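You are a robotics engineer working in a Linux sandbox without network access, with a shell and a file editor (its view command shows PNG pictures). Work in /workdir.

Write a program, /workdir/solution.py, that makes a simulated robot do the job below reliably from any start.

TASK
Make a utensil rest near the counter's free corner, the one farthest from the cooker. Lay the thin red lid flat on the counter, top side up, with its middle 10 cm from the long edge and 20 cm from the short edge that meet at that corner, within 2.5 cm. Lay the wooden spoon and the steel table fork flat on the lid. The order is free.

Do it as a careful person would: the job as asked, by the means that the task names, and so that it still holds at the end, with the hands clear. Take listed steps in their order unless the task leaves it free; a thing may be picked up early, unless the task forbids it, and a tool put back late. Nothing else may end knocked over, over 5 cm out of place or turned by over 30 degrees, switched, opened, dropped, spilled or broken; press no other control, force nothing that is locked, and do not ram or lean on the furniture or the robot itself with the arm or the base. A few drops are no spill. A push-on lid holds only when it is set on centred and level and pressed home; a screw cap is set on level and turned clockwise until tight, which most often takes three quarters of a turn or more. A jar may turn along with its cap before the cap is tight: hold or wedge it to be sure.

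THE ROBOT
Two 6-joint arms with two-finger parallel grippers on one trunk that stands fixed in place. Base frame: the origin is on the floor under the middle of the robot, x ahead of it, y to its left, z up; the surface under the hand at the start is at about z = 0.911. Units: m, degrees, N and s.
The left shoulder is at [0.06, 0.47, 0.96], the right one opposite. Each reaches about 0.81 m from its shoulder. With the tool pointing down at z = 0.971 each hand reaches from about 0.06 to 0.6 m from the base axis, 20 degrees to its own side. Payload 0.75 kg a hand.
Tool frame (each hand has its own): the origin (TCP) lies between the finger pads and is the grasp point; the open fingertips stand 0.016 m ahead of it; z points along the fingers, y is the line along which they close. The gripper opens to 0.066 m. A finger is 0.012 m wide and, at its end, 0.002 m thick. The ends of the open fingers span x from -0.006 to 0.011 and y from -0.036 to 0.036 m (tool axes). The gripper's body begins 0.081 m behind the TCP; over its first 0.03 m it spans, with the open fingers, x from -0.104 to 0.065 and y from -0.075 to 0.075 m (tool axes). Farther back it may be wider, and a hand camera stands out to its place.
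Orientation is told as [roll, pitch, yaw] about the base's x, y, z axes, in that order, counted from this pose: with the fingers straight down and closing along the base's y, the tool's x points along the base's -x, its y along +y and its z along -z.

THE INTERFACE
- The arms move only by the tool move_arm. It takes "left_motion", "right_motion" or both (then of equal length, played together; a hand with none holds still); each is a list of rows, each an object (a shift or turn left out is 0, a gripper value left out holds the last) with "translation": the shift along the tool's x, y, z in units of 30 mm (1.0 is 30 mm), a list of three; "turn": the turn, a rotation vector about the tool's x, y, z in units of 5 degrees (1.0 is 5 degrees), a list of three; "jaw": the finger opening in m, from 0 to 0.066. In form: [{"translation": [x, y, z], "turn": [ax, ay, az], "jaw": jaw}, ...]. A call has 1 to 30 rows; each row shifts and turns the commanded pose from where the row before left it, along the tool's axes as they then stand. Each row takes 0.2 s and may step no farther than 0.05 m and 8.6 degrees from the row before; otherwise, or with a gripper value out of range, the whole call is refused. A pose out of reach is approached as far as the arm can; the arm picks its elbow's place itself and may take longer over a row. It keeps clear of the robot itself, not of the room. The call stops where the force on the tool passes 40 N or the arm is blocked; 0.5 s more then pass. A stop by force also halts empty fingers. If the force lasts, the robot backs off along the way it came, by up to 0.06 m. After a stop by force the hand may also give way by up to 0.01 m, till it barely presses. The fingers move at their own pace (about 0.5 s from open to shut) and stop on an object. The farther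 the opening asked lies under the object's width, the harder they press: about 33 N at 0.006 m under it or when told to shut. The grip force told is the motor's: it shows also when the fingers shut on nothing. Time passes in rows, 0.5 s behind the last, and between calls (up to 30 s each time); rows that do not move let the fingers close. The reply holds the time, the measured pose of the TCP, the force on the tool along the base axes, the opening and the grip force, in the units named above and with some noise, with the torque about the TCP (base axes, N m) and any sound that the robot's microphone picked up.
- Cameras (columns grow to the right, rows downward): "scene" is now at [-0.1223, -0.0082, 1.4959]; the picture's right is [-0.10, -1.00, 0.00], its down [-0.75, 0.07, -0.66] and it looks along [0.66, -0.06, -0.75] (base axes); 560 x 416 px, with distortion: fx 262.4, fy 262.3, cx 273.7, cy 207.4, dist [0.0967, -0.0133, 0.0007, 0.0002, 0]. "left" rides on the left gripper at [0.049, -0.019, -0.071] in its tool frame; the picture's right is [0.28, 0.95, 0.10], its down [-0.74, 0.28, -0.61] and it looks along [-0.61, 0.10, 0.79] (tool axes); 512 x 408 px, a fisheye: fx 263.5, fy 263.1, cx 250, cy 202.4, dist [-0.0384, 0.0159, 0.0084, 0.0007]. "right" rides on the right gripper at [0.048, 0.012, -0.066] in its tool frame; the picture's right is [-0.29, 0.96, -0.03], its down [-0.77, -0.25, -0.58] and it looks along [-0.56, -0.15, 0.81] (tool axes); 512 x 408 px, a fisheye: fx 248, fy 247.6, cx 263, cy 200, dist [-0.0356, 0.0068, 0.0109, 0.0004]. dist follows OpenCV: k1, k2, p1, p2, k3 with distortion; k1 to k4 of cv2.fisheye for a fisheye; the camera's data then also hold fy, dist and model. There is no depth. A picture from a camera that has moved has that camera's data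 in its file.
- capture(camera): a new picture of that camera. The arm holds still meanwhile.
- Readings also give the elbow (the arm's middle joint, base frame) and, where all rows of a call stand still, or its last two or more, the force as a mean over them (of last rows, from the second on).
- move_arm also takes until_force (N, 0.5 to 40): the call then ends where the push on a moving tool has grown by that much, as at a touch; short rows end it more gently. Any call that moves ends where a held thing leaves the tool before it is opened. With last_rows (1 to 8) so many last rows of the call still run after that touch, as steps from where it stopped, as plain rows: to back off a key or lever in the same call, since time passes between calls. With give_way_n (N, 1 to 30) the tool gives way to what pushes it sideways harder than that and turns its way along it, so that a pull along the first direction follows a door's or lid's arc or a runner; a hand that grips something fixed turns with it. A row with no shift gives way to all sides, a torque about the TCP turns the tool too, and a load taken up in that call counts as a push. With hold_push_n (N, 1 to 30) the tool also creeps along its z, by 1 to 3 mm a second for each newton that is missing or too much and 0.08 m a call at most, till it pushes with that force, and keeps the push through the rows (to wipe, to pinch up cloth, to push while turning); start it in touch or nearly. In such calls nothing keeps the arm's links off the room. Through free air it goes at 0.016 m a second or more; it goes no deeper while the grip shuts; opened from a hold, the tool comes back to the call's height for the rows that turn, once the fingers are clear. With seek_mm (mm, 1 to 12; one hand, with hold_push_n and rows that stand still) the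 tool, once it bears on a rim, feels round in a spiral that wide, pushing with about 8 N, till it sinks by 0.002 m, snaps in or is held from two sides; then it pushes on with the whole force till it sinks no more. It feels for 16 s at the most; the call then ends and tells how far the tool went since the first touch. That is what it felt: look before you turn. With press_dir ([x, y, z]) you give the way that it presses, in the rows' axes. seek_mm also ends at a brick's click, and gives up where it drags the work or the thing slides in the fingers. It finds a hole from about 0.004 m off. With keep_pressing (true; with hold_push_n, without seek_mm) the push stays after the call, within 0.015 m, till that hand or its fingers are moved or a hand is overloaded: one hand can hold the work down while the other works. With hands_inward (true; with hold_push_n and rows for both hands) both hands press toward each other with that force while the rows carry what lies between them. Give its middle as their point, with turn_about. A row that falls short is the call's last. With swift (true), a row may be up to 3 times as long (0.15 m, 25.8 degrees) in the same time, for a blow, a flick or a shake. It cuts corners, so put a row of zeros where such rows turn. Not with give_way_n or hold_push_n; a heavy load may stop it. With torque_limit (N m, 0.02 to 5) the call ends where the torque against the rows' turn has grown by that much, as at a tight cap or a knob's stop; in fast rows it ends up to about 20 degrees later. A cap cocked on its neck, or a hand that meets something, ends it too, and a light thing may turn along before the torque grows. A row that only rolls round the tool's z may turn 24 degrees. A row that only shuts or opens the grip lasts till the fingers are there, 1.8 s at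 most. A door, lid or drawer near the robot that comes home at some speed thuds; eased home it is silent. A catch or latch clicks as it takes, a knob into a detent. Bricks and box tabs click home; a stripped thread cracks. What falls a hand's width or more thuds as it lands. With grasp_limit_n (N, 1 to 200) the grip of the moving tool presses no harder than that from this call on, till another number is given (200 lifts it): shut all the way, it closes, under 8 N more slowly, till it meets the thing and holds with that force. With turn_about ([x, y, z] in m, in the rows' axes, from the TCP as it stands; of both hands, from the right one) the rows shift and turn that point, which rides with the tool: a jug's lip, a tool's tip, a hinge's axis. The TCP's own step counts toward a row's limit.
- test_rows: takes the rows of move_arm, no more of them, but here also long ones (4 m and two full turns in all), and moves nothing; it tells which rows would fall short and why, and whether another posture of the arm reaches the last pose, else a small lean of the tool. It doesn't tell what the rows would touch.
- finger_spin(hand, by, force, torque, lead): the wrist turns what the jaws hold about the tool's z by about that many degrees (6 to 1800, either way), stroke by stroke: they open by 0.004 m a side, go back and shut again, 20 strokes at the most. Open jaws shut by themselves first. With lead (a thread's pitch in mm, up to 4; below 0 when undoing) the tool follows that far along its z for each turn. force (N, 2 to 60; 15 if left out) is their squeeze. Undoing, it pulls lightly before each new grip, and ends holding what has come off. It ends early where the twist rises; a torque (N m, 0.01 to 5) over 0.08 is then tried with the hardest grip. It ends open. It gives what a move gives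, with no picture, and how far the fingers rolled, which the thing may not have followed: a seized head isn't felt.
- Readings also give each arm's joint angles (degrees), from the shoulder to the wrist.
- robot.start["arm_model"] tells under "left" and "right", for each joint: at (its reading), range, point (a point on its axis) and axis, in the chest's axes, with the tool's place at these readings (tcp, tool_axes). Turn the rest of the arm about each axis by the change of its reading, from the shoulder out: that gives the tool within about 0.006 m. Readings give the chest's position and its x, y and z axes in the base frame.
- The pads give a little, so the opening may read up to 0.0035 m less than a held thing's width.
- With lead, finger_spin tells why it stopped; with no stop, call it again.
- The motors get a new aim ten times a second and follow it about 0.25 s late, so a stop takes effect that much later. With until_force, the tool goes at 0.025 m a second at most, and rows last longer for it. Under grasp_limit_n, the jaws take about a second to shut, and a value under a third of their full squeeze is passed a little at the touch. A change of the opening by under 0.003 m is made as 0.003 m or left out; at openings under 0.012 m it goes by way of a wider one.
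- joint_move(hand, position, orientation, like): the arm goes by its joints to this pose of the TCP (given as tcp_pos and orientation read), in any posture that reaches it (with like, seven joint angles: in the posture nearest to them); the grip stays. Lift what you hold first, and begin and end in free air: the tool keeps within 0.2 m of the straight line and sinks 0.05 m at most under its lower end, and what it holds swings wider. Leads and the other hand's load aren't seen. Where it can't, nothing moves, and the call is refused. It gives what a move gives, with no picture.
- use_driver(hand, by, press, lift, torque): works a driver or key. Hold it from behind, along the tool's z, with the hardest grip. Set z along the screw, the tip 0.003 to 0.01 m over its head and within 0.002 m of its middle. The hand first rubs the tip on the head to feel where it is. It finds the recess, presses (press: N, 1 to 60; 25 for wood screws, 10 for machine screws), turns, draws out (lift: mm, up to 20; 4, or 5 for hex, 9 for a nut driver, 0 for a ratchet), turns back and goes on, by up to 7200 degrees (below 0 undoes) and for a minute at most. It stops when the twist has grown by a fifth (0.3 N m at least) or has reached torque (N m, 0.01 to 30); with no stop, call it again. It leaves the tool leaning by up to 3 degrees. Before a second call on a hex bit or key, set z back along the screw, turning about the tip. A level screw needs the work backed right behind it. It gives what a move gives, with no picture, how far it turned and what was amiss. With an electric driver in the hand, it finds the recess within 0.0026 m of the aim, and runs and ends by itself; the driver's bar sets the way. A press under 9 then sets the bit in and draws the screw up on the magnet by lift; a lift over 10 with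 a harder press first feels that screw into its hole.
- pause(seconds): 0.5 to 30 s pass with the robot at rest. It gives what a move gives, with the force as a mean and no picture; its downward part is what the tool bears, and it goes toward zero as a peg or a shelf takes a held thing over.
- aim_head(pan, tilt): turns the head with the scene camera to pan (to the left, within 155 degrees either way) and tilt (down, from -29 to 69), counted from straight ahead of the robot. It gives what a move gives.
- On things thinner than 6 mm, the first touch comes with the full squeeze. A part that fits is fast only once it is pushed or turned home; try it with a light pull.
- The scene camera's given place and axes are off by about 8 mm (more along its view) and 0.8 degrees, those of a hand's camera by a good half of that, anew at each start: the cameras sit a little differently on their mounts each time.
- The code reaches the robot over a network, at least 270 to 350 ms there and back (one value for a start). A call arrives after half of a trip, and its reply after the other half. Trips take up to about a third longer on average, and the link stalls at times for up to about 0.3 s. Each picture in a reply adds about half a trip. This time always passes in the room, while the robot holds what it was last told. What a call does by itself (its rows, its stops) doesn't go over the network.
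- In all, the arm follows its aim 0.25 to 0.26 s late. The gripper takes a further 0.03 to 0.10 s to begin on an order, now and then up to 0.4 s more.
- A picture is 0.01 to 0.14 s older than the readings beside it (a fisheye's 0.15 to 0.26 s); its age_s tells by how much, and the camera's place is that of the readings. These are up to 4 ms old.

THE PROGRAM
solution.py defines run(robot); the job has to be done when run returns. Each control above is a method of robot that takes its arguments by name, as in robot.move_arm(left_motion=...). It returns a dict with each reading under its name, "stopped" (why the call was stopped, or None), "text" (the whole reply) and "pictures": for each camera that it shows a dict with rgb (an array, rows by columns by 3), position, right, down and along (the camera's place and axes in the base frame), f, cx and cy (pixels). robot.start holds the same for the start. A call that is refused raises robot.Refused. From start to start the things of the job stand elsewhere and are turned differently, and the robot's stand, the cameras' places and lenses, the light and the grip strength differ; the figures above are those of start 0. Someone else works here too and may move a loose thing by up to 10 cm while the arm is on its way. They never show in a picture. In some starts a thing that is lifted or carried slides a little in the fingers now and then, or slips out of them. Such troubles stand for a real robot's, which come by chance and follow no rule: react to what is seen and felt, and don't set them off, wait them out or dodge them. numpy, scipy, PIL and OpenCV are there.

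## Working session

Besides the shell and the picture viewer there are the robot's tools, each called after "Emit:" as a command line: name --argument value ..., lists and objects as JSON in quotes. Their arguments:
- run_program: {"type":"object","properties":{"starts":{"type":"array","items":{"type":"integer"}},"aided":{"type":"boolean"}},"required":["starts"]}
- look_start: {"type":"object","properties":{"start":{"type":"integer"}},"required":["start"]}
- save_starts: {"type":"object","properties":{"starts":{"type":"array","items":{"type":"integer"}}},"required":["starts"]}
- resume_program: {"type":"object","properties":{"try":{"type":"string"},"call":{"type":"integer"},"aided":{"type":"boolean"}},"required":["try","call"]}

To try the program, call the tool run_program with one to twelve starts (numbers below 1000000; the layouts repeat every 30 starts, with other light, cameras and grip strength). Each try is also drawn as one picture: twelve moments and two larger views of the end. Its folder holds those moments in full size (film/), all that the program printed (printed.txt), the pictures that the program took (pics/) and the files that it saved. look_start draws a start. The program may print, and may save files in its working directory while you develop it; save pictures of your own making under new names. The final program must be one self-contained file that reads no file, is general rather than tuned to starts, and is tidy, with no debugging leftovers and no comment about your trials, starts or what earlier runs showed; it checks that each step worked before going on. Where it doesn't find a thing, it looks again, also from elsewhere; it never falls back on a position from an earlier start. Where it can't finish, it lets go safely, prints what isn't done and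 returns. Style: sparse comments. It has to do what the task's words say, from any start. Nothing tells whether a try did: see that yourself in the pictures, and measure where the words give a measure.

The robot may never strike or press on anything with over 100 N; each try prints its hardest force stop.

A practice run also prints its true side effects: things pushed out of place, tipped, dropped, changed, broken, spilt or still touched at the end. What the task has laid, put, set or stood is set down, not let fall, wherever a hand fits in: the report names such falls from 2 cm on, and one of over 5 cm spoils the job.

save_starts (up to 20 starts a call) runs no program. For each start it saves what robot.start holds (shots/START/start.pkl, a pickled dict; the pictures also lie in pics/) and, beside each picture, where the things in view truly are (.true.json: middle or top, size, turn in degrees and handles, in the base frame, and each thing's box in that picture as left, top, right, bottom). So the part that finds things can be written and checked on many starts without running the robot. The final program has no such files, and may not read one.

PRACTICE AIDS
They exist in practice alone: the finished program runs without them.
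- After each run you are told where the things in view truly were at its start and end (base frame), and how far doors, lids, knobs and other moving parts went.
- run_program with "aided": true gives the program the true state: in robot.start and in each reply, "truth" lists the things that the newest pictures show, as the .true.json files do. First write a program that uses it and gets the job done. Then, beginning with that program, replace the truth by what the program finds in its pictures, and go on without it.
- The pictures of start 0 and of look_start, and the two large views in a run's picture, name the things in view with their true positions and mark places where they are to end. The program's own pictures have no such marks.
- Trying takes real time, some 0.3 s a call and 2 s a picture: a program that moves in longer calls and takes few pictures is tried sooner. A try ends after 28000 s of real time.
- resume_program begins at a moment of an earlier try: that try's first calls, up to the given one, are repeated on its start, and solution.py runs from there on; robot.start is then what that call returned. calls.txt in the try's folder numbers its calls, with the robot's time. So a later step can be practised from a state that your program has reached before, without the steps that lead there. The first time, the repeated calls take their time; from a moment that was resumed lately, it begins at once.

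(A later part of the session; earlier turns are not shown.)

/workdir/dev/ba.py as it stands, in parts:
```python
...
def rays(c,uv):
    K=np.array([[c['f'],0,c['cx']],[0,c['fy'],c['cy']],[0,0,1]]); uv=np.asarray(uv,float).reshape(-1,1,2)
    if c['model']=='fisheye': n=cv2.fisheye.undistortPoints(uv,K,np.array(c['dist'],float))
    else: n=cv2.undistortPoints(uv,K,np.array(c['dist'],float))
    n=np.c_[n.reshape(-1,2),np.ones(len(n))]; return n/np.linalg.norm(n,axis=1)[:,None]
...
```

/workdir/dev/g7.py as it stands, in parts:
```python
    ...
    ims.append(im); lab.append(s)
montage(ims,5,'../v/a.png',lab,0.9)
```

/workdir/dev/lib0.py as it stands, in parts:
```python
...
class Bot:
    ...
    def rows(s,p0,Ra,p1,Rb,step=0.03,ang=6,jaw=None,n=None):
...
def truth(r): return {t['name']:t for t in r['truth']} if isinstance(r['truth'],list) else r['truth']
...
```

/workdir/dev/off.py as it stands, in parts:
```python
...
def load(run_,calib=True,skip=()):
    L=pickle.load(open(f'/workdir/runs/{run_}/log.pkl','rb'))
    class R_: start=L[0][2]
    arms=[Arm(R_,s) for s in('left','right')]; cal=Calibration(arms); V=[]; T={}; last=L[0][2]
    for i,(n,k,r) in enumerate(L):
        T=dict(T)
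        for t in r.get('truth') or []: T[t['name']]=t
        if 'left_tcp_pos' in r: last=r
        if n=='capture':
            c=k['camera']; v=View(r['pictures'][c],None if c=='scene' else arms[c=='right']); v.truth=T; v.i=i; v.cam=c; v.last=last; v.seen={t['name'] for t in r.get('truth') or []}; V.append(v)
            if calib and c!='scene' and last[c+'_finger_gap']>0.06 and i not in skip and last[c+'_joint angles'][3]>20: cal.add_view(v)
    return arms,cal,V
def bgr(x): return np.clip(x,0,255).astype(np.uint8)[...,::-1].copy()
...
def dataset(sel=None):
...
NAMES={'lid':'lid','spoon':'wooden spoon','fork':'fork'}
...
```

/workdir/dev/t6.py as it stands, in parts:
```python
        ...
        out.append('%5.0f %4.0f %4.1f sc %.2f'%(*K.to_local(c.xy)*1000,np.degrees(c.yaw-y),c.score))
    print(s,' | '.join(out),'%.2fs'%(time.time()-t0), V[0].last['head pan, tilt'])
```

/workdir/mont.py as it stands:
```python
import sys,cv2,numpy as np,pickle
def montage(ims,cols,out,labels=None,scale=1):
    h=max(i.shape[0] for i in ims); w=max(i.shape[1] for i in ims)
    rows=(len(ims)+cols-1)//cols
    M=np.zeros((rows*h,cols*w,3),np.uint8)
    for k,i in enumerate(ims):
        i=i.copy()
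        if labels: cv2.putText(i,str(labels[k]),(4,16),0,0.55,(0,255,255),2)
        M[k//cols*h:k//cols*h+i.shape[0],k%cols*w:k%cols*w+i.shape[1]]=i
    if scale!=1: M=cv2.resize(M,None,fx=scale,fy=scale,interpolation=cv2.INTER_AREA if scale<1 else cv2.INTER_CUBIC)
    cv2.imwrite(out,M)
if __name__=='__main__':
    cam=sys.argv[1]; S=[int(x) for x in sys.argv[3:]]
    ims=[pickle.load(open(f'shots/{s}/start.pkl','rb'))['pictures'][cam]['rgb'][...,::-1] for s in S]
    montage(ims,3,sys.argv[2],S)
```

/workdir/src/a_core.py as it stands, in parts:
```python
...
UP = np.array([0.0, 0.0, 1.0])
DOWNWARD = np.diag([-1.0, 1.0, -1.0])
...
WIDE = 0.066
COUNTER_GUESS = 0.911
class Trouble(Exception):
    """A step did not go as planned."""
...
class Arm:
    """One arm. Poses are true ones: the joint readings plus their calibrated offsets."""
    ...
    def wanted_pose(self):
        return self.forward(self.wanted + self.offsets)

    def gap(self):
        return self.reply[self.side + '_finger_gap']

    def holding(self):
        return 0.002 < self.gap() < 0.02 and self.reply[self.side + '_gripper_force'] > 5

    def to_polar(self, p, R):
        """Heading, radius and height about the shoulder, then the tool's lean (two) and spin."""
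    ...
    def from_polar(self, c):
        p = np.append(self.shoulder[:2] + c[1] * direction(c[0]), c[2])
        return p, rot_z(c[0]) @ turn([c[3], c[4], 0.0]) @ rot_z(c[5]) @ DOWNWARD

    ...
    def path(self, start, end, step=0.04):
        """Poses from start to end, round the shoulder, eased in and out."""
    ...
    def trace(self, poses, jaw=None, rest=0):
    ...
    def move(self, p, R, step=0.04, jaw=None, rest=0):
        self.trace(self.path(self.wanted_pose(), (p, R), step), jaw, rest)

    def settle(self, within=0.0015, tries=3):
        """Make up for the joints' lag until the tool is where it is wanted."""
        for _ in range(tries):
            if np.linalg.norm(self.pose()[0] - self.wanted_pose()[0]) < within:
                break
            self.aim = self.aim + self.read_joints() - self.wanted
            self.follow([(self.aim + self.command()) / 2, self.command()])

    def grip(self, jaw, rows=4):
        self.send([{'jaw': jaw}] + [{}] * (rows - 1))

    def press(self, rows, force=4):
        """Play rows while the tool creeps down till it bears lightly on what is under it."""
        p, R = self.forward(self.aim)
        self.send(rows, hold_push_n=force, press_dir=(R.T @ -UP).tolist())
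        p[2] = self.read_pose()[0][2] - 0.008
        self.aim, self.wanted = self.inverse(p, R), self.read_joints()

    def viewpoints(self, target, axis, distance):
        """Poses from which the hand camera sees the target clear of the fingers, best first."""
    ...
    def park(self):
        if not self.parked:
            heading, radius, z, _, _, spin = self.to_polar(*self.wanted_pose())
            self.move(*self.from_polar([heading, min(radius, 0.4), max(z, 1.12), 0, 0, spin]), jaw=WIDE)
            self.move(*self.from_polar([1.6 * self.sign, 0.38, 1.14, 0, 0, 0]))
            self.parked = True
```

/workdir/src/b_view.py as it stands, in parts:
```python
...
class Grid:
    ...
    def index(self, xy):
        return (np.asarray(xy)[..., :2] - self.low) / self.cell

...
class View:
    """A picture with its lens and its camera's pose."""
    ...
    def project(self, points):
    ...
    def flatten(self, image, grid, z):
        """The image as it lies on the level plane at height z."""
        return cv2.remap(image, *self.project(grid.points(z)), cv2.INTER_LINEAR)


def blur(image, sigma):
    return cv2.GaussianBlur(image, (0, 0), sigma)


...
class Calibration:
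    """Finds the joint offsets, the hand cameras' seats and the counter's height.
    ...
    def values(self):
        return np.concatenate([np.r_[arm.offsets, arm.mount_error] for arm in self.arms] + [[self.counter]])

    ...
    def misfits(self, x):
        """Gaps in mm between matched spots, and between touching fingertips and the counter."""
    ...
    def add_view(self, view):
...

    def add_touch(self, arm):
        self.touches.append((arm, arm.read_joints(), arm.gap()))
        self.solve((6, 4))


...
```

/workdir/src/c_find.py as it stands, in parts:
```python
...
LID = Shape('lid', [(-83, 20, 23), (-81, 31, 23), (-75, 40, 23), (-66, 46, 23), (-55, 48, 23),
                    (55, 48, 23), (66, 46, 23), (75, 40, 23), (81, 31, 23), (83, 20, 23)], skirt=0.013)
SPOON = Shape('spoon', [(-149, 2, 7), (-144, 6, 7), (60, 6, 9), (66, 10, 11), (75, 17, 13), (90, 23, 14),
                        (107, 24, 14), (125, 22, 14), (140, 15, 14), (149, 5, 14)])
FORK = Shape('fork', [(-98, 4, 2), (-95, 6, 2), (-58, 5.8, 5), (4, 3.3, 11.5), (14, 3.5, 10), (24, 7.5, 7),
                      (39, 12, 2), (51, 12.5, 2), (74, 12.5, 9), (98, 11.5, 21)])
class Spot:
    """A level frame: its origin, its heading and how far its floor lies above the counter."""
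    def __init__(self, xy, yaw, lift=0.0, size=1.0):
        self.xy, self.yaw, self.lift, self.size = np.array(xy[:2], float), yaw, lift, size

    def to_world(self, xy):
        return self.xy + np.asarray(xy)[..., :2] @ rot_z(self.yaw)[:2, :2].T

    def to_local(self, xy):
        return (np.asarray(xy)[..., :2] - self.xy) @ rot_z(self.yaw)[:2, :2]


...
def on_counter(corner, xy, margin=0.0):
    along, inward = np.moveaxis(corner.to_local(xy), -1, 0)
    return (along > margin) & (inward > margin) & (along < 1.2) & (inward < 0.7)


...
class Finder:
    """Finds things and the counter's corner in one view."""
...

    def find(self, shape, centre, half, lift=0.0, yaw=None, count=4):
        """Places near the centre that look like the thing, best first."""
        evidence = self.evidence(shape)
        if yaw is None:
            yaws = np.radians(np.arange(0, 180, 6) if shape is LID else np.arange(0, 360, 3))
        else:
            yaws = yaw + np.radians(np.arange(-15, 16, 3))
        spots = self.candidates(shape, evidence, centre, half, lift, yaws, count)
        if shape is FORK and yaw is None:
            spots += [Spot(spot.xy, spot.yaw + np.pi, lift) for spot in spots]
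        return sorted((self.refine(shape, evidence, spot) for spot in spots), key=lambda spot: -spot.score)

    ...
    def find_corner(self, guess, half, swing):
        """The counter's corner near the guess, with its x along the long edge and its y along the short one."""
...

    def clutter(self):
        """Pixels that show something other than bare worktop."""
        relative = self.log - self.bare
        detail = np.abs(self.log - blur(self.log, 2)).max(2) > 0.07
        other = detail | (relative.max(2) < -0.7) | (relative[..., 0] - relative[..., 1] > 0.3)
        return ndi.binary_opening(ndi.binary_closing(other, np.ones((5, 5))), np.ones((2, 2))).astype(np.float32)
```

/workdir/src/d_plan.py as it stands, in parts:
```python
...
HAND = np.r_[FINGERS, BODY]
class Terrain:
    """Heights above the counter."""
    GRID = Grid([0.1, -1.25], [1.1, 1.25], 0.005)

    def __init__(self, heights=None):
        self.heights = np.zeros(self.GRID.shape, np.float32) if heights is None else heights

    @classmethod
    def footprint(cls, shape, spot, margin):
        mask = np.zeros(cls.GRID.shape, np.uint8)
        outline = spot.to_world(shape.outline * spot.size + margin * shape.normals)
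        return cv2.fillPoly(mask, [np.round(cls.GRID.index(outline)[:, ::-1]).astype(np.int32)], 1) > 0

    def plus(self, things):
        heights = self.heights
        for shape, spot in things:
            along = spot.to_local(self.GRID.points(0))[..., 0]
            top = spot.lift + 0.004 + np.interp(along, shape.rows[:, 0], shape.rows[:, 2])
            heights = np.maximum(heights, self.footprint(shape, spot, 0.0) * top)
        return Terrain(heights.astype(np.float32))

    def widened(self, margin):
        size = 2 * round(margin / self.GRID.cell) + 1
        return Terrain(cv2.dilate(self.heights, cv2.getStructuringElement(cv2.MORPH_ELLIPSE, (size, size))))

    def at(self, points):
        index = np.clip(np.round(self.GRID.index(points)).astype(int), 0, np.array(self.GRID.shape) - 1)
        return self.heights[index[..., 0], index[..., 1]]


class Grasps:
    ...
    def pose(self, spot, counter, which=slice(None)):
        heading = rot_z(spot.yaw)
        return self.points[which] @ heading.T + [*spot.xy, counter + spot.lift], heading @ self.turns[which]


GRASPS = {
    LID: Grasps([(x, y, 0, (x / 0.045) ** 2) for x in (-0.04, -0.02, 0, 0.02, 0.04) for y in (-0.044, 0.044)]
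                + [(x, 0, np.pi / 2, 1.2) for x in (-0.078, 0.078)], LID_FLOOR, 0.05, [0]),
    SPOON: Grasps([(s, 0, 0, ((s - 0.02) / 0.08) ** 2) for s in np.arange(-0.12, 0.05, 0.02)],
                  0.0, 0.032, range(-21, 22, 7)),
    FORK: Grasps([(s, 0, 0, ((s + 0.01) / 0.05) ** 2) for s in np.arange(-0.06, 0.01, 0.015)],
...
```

View /workdir/v/a.png

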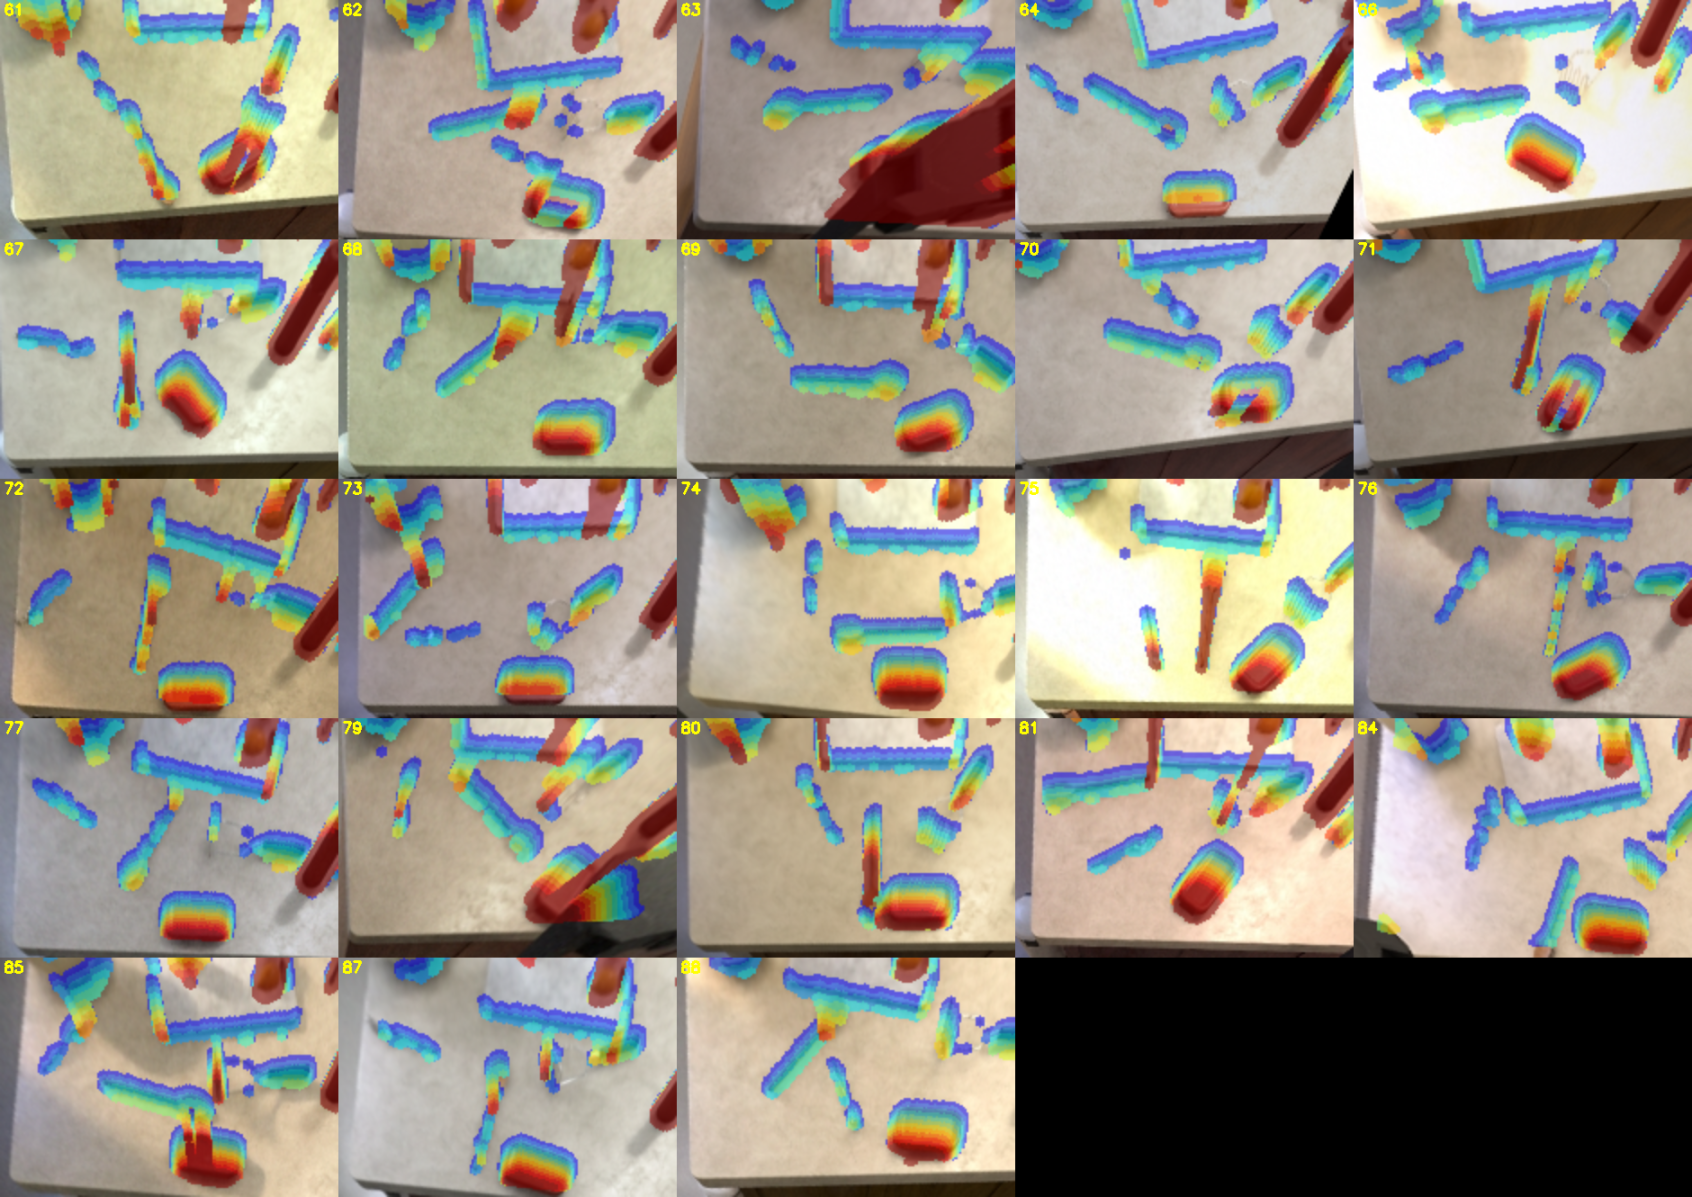

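```bash
cd /workdir; python3 - <<'E'
s=open('src/c_find.py').read()
a=s.index("    def clutter(")
s=s[:a]+'''    def clutter(self, without):
        """Pixels that show neither bare worktop nor the given things, and those among them that are solidly dark."""
        relative = self.log - self.bare
        dark = relative.max(2) < -0.6
        detail = np.abs((self.log - blur(self.log, 2)).mean(2))
        other = dark | (detail > 0.025 + 3 * np.median(detail[abs(relative).max(2) < 0.15]))
        known = np.zeros(dark.shape, np.uint8)
        for shape, spot in without:
            outline = shape.outline * spot.size + (0.02 if shape is LID else 0.012) * shape.normals
            points = np.c_[spot.to_world(outline), self.counter + spot.lift + outline[:, 2] - shape.skirt]
            cv2.fillPoly(known, [np.round(self.view.project(points)).T.astype(np.int32)], 1)
        unknown = ~ndi.binary_dilation(known, iterations=3)
        other = ndi.binary_opening(ndi.binary_closing(other & unknown, np.ones((6, 6))), np.ones((3, 3)))
        return other, ndi.binary_opening(dark & unknown, np.ones((8, 8)))
'''
open('src/c_find.py','w').write(s)
s=open('src/d_plan.py').read()
s=s.replace('''    @classmethod
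    def footprint(cls, shape, spot, margin):
        mask = np.zeros(cls.GRID.shape, np.uint8)
        outline = spot.to_world(shape.outline * spot.size + margin * shape.normals)
''','''    @classmethod
    def from_scene(cls, finder, corner, without):
        """As high as things can be that stand on the counter and fill the cluttered pixels."""
        low, tall = (mask.astype(np.float32) for mask in finder.clutter(without))
        terrain, standing = cls(), on_counter(corner, cls.GRID.points(0), 0.06)
        for z in np.arange(0, 0.18, 0.01):
            standing &= finder.view.flatten(low if z < 0.055 else tall, cls.GRID, finder.counter + z) > 0.3
            terrain.heights[standing] = z + 0.012
        return terrain.widened(0.01)

    @classmethod
    def footprint(cls, shape, spot):
        mask = np.zeros(cls.GRID.shape, np.uint8)
        outline = spot.to_world(shape.outline * spot.size)
''').replace("self.footprint(shape, spot, 0.0)","self.footprint(shape, spot)")
open('src/d_plan.py','w').write(s)
E
cat > src/e_job.py <<'E'


# ---------------------------------------------------------------- the job

ON_LID = 0.025
GOAL = (0.2, 0.1)
SURE = {LID: 0.45, SPOON: 0.5, FORK: 0.33}
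HOVER = 0.04


def overlap(first, second, margin):
    """Whether two (shape, spot) come closer to each other than the margin."""
    (shape, spot), (other, other_spot) = first, second
    x, y = spot.to_local(other_spot.to_world(other.outline * other_spot.size)).T
    width = np.interp(x, shape.rows[:, 0], shape.rows[:, 1])
    return ((abs(x) < shape.rows[-1, 0] + margin) & (abs(y) < width + margin)).any()


class Job:
    def __init__(self, robot):
        self.robot = robot
        self.arms = [Arm(robot, side) for side in ('left', 'right')]
        self.calibration = Calibration(self.arms)
        self.pan = robot.start['head pan, tilt'][0]
        self.spots, self.hints = {}, {}
        self.scene = self.corner = None
        self.clutter = Terrain()

    @property
    def counter(self):
        return self.calibration.counter

    def terrain(self, *without):
        return self.clutter.plus(thing for thing in self.spots.items() if thing[0] not in without)

    # ------------------------------------------------------------ moving

    def travel(self, arm, p, R, load=None, jaw=None):
        """Go to a pose, or as close above it as is clear. A load is carried low."""
        start = arm.wanted_pose()
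        points, room = HAND, np.full(len(HAND), 0.006 if load else 0.02)
        if load:
            shape, grasp = load
            underside = shape.outline * [1, 1, 0]
            points = np.r_[points, (underside - GRASPS[shape].points[grasp]) @ GRASPS[shape].turns[grasp]]
            room = np.r_[room, np.full(len(underside), 0.012)]
        terrain = self.terrain(load and load[0]).widened(0.02)
        poses = arm.path(start, (p, R), 0.025 if load else 0.04)
        places = np.array([p + points @ R.T for p, R in poses])
        rise = np.maximum((terrain.at(places) + self.counter + room - places[..., 2]).max(1), 0)
        steps = abs(np.subtract.outer(*[np.arange(len(poses))] * 2))
        rise = (rise - 0.012 * np.maximum(steps - 1, 0)).max(1)
        lift = [(start[0] + z * UP, start[1]) for z in np.arange(rise[0], 0, -0.012)[::-1]]
        arm.trace(lift + [(p + z * UP, R) for (p, R), z in zip(poses, rise)], jaw, rest=1)

    def take_turn(self, arm, near):
        """Clear the other arm away and see that this one is calibrated."""
        for other in self.arms:
            if other is not arm:
                other.park()
        if arm.parked:
            heading = arm.to_polar(np.append(near, 0), DOWNWARD)[0]
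            self.travel(arm, *arm.from_polar([heading, 0.36, 1.12, 0, 0, 0]))
        if self.calibration.support(arm) < 3:
            self.calibrate(arm, near)

    def calibrate(self, arm, near):
        xy = Terrain.GRID.points(0)[..., :2]
        bare = on_counter(self.corner, xy) * (1 - 25 * self.terrain().heights)
        merit = blur(bare, 16) - 0.5 * np.linalg.norm(xy - near, axis=2)
        merit -= 5 * np.maximum(np.linalg.norm(xy - arm.shoulder[:2], axis=2) - 0.5, 0)
        target = xy.reshape(-1, 2)[merit.argmax()]
        heading, radius = arm.to_polar(np.append(target, 0), DOWNWARD)[:2]
        for n, (out, rise, lean, spin) in enumerate([(0, 0, 0, -80), (0, 0, 0, 0), (0.08, 0, 20, 80), (0, 0.02, 0, 45),
                                                     (0.06, 0.02, 20, -40), (0.04, 0.04, 10, 10)]):
            if n >= 3 and self.calibration.support(arm) >= 3:
                break
            self.travel(arm, *arm.from_polar([heading, min(radius, 0.47) + out, 1.05 + rise, 0,
                                              -np.radians(lean), np.radians(spin)]), jaw=WIDE)
            self.snap(arm, learn=True)

    # ------------------------------------------------------------ looking

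    def snap(self, arm, learn=False):
        view = View(self.robot.capture(camera=arm.side)['pictures'][arm.side], arm)
        if learn:
            self.calibration.add_view(view)
        return Finder(view, self.counter)

    def look(self, arm, xy, axis, distance=0.25):
        self.take_turn(arm, xy)
        terrain = self.terrain().widened(0.03)
        for p, R in arm.viewpoints(np.append(xy, self.counter), axis, distance):
            hand = p + HAND @ R.T
            if (hand[:, 2] - self.counter - terrain.at(hand)).min() > 0.02:
                self.travel(arm, p, R, jaw=WIDE)
                return self.snap(arm, learn=True)
        if distance > 0.4:
            raise Trouble(f'the {arm.side} hand cannot look there')
        return self.look(arm, xy, axis, distance + 0.06)

    def nearest_arm(self, xy):
        return min(self.arms, key=lambda arm: np.linalg.norm(arm.shoulder[:2] - xy) + 0.05 * arm.parked)

    def on_lid(self, xy):
        return LID in self.spots and (abs(self.spots[LID].to_local(xy)) < [0.09, 0.05]).all()

    def sight(self, finder, shape, centre, half, yaw=None, sure=1.0):
        """Note where the thing lies if the view shows it near the centre."""
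        found = finder.find(shape, centre, half, 0.0, yaw)
        if shape is not LID and LID in self.spots and np.linalg.norm(self.spots[LID].xy - centre) < np.max(half) + 0.1:
            found = [spot for spot in found + finder.find(shape, centre, half, ON_LID, yaw)
                     if self.on_lid(spot.xy) == bool(spot.lift)]
        found = [spot for spot in found if spot.score > sure * SURE[shape] and on_counter(self.corner, spot.xy, -0.02)]
        if found:
            self.spots[shape] = max(found, key=lambda spot: spot.score)
            self.spots[shape].arm = finder.view.arm
        return bool(found)

    def locate(self, arm, shape):
        """Measure the thing with the hand camera, and whatever else of the job lies in view."""
        spot = self.spots[shape]
        for twist, distance in ((0, 0.25), (0.9, 0.3)):
            finder = self.look(arm, spot.xy, spot.yaw + twist, distance)
            for other, known in list(self.spots.items()):
                if other is not shape:
                    self.sight(finder, other, known.xy, 0.035, known.yaw)
            if self.sight(finder, shape, spot.xy, 0.14):
                return
        self.lose(shape, spot.xy)
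        raise Trouble(f'the {shape.name} is not where it was')

    def lose(self, shape, xy):
        self.spots.pop(shape, None)
        self.hints[shape] = [Spot(xy, self.corner.yaw)]

    def survey(self):
        """Take in the whole counter with the scene camera."""
        for arm in self.arms:
            arm.park()
        for turned in (0, 25, -25, 50):
            self.robot.aim_head(pan=self.pan + turned, tilt=46)
            self.scene = Finder(View(self.robot.capture(camera='scene')['pictures']['scene']), self.counter)
            self.rough_corner = self.scene.find_corner(Spot([0.33, 0.2], -np.pi / 2), (0.95, 0.15), 14)
            if self.rough_corner.score > 0.3:
                break
        self.corner = self.corner or self.rough_corner
        for shape in (LID, SPOON):
            if shape not in self.spots:
                self.sight(self.scene, shape, self.corner.to_world([0.45, 0.26]), (0.28, 0.46), sure=1.1)
        self.map_clutter()

    def map_clutter(self):
        seen = [(shape, self.scene.find(shape, spot.xy, 0.04, spot.lift, spot.yaw, 1)[0])
                for shape, spot in self.spots.items()]
        self.clutter = Terrain.from_scene(self.scene, self.rough_corner, seen)

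    def search(self, shape):
        """Look with the hands wherever the scene picture suggests, then all over the counter."""
        def promise(spot):
            far = np.linalg.norm(spot.xy - self.nearest_arm(spot.xy).shoulder[:2])
            taken = any(overlap((shape, spot), thing, 0.0) for thing in self.spots.items())
            return spot.score - 2 * max(far - 0.72, 0) - 0.3 * taken - 0.4 * self.scene.runs_on(shape, spot)

        guesses = self.scene.find(shape, self.corner.to_world([0.45, 0.26]), (0.28, 0.46), count=12)
        places = self.hints.pop(shape, [])
        for guess in sorted(guesses, key=promise, reverse=True):
            if on_counter(self.corner, guess.xy, 0.03) and all(np.linalg.norm(guess.xy - p.xy) > 0.08 for p in places):
                places.append(guess)
        sweep = [Spot(self.corner.to_world([along, inward]), self.corner.yaw)
                 for along in (0.13, 0.35, 0.57, 0.79) for inward in (0.37, 0.14)]
        for place in places[:3] + sweep:
            try:
                finder = self.look(self.nearest_arm(place.xy), place.xy, place.yaw)
            except Trouble:
                continue
            if self.sight(finder, shape, place.xy, 0.16):
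                self.map_clutter()
                return
        raise Trouble(f'the {shape.name} was not found')

    def measure_corner(self, arm):
        for along, half in ((0.12, 0.07), (0.09, 0.11)):
            finder = self.look(arm, self.corner.to_world([along, 0.07]), self.corner.yaw, 0.3)
            corner = finder.find_corner(self.corner, (half, half), 6)
            if corner.score > 0.3:
                self.corner = corner
                self.corner.arm = arm
                return
        raise Trouble("the counter's corner is not clear to see")

    # ------------------------------------------------------------ handling

    def pick(self, arm, shape, grasp):
        grasps = GRASPS[shape]
        spot = self.spots[shape]
        p, R = grasps.pose(spot, self.counter, grasp)
        self.travel(arm, p + HOVER * UP, R, jaw=WIDE)
        if not self.sight(self.snap(arm), shape, spot.xy, 0.02, spot.yaw, sure=0.9):
            raise Trouble(f'the {shape.name} has moved')
        p, R = grasps.pose(self.spots[shape], self.counter, grasp)
        arm.move(p + 0.02 * UP, R, 0.015, jaw=grasps.jaw)
        arm.settle()
        arm.move(p + 0.003 * UP, R, 0.015)
        arm.press([{}] * 10)
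        if abs(arm.pose()[0][2] - p[2]) < 0.004 and not grasps.floor + spot.lift:
            self.calibration.add_touch(arm)
        if shape is LID:
            arm.press([{'jaw': 0.0}] + [{}] * 3, 3)
        else:
            arm.grip(0.0)
        if not arm.holding():
            raise Trouble(f'the fingers missed the {shape.name}')

    def bring(self, arm, shape, grasp, target):
        p, R = GRASPS[shape].pose(target, self.counter, grasp)
        self.travel(arm, p + 0.018 * UP, R, load=(shape, grasp))

    def set_down(self, arm, shape, grasp, target):
        p, R = GRASPS[shape].pose(target, self.counter, grasp)
        arm.move(p + 0.012 * UP, R, 0.01)
        arm.settle()
        arm.move(p, R, 0.005)
        arm.settle(0.003, 1)
        self.spots[shape] = target

    def let_go(self, arm):
        arm.grip(min(arm.gap() + 0.016, WIDE))
        p, R = arm.wanted_pose()
        arm.move(p + 0.03 * UP - 0.03 * R[:, 2], R, 0.02)

    def transfer(self, move):
        _, shape, arm, grasp, target = move
        try:
            self.pick(arm, shape, grasp)
            p, R = arm.wanted_pose()
            arm.move(p + 0.022 * UP, R, 0.008)
            arm.settle(0.003)
            self.bring(arm, shape, grasp, target)
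            if target.lift:
                lid = self.spots[LID]
                if self.sight(self.snap(arm), LID, lid.xy, 0.03, lid.yaw, sure=0.9):
                    now = self.spots[LID]
                    target = Spot(now.to_world(lid.to_local(target.xy)), target.yaw + now.yaw - lid.yaw, ON_LID)
            self.set_down(arm, shape, grasp, target)
        finally:
            self.let_go(arm)
E
python3 - <<'E'
s=open('/workdir/src/b_view.py').read()
s=s.replace('''    def add_touch(''','''    def support(self, arm):
        """How many pairs of this arm's views line up well."""
        good = np.linalg.norm(self.misfits(self.values()), axis=1) < 2
        ends = np.cumsum([len(rays[0]) for _, _, rays in self.pairs]).astype(int)
        return sum(first.arm is arm and second.arm is arm and part.sum() >= 8 and part.mean() > 0.5
                   for (first, second, _), part in zip(self.pairs, np.split(good, ends)))

    def add_touch(''')
open('/workdir/src/b_view.py','w').write(s)
s=open('/workdir/src/c_find.py').read()
s=s.replace('''    def find(self''','''    def runs_on(self, shape, spot):
        """How far the evidence goes on beyond the ends of the supposed thing, from 0 to 1."""
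        beyond = np.stack(np.meshgrid(shape.rows[-1, 0] + np.arange(0.025, 0.055, 0.005), [-0.02, 0, 0.02]), -1)
        evidence = self.evidence(shape).astype(np.float32)
        ends = [np.dstack([spot.to_world(side * beyond), np.full(beyond.shape[:2], self.counter)]) for side in (-1, 1)]
        return np.mean([cv2.remap(evidence, *self.view.project(end), cv2.INTER_LINEAR).max(0) for end in ends])

    def find(self''')
s=s.replace('''yaw, lift, size

''','''yaw, lift, size
        self.score, self.arm = 0.0, None

''')
open('/workdir/src/c_find.py','w').write(s)
E
cd dev; cat > t8.py <<'E'
from off import *
ims=[];lab=[]
for s,arms,cal,V,T in dataset():
    v=[v for v in V if v.tag=='scene'][-1]; F=Finder(v,COUNTER_GUESS); G=Terrain.GRID
    J=Job(arms[0].robot); J.scene=F; K=J.corner=J.rough_corner=F.find_corner(Spot([0.33, 0.2], -np.pi / 2), (0.95, 0.15), 14)
    ok=[J.sight(F,sh,K.to_world([0.45,0.26]),(0.28,0.46),sure=1.1) and np.linalg.norm(J.spots[sh].xy-V[1].truth[NAMES[sh.name]]['centre'][:2]).round(2).item() for sh in(LID,SPOON)]
    self=J; shape=FORK
    def promise(spot):
        far = np.linalg.norm(spot.xy - self.nearest_arm(spot.xy).shoulder[:2])
        taken = any(overlap((shape, spot), thing, 0.0) for thing in self.spots.items())
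        return spot.score - 2 * max(far - 0.72, 0) - 0.3 * taken - 0.4 * self.scene.runs_on(shape, spot)
    guesses = self.scene.find(shape, self.corner.to_world([0.45, 0.26]), (0.28, 0.46), count=12); places=[]
    for guess in sorted(guesses, key=promise, reverse=True):
        if on_counter(self.corner, guess.xy, 0.03) and all(np.linalg.norm(guess.xy - p.xy) > 0.08 for p in places): places.append(guess)
    print(s,ok,[('%.2f'%promise(p),'T' if np.linalg.norm(p.xy-T['fork']['centre'][:2])<0.07 else K.to_local(p.xy).round(2).tolist()) for p in places[:3]])
    J.spots[FORK]=Spot(T['fork']['centre'],np.radians(T['fork']['yaw'])); J.map_clutter(); H=J.clutter.heights
    im=bgr(v.flatten(v.rgb,G,cal.counter)); col=cv2.applyColorMap(np.clip(H*2000,0,255).astype(np.uint8),cv2.COLORMAP_JET); im[H>0]=(0.45*im+0.55*col)[H>0]
    i,j=G.index(K.xy).astype(int); im=im[i-8:i+125,max(j-180,0):j+8][::-1,::-1]
    ims.append(cv2.resize(im,None,fx=2,fy=2)); lab.append(s)
montage(ims,5,'../v/a.png',lab,0.75)
E
python3 t8.py
```

```text
61 [0.01, 0.0] [('0.50', 'T'), ('0.26', [0.74, 0.34]), ('0.26', [0.65, 0.19])]
62 [0.02, 0.03] [('0.32', 'T'), ('0.32', [0.3, 0.29]), ('0.29', [0.32, 0.54])]
63 [False, 0.03] [('0.36', [0.59, 0.29]), ('0.34', 'T'), ('0.27', [0.4, 0.06])]
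64 [0.03, 0.03] [('0.50', 'T'), ('0.30', [0.73, 0.36]), ('0.27', [0.34, 0.52])]
66 [0.01, False] [('0.40', [0.39, 0.27]), ('0.35', [0.87, 0.33]), ('0.24', [0.73, 0.44])]
67 [0.02, 0.02] [('0.35', [0.91, 0.3]), ('0.33', 'T'), ('0.33', [0.86, 0.48])]
68 [0.01, 0.02] [('0.40', 'T'), ('0.14', [0.91, 0.38]), ('0.08', [0.33, 0.26])]
69 [0.02, 0.02] [('0.38', 'T'), ('0.38', [0.39, 0.21]), ('0.22', [0.71, 0.44])]
70 [0.03, 0.02] [('0.41', [0.37, 0.27]), ('0.22', [0.63, 0.04]), ('0.16', [0.84, 0.35])]
71 [0.01, 0.01] [('0.54', 'T'), ('0.35', [0.62, 0.41]), ('0.18', [0.85, 0.36])]
72 [0.01, 0.01] [('0.28', [0.84, 0.3]), ('0.23', 'T'), ('0.01', [0.9, 0.39])]
73 [0.01, False] [('0.41', 'T'), ('0.37', [0.84, 0.31]), ('0.30', [0.11, 0.25])]
74 [0.01, 0.01] [('0.50', 'T'), ('0.35', [0.7, 0.35]), ('0.24', [0.49, 0.2])]
75 [0.01, 0.01] [('0.75', 'T'), ('0.21', [0.88, 0.41]), ('0.09', [0.57, 0.46])]
76 [0.01, 0.01] [('0.43', 'T'), ('0.23', [0.61, 0.36]), ('0.19', [0.58, 0.49])]
77 [0.01, 0.03] [('0.41', [0.89, 0.3]), ('0.28', 'T'), ('0.25', [0.89, 0.42])]
79 [0.01, False] [('0.51', 'T'), ('0.21', [0.37, 0.35]), ('0.16', [0.75, 0.21])]
80 [0.0, 0.01] [('0.54', 'T'), ('0.32', [0.77, 0.42]), ('0.11', [0.62, 0.05])]
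81 [0.01, 0.01] [('0.48', 'T'), ('0.28', [0.86, 0.29]), ('0.21', [0.22, 0.41])]
84 [0.01, False] [('0.38', [0.54, 0.11]), ('0.29', [0.56, 0.21]), ('0.22', 'T')]
85 [0.01, 0.01] [('0.49', [0.34, 0.28]), ('0.27', 'T'), ('0.24', [0.36, 0.54])]
87 [0.01, 0.01] [('0.34', [0.92, 0.35]), ('0.26', [0.54, 0.36]), ('0.21', [0.69, 0.48])]
88 [0.01, 0.01] [('0.60', 'T'), ('0.56', [0.7, 0.41]), ('0.33', [0.66, 0.03])]
```

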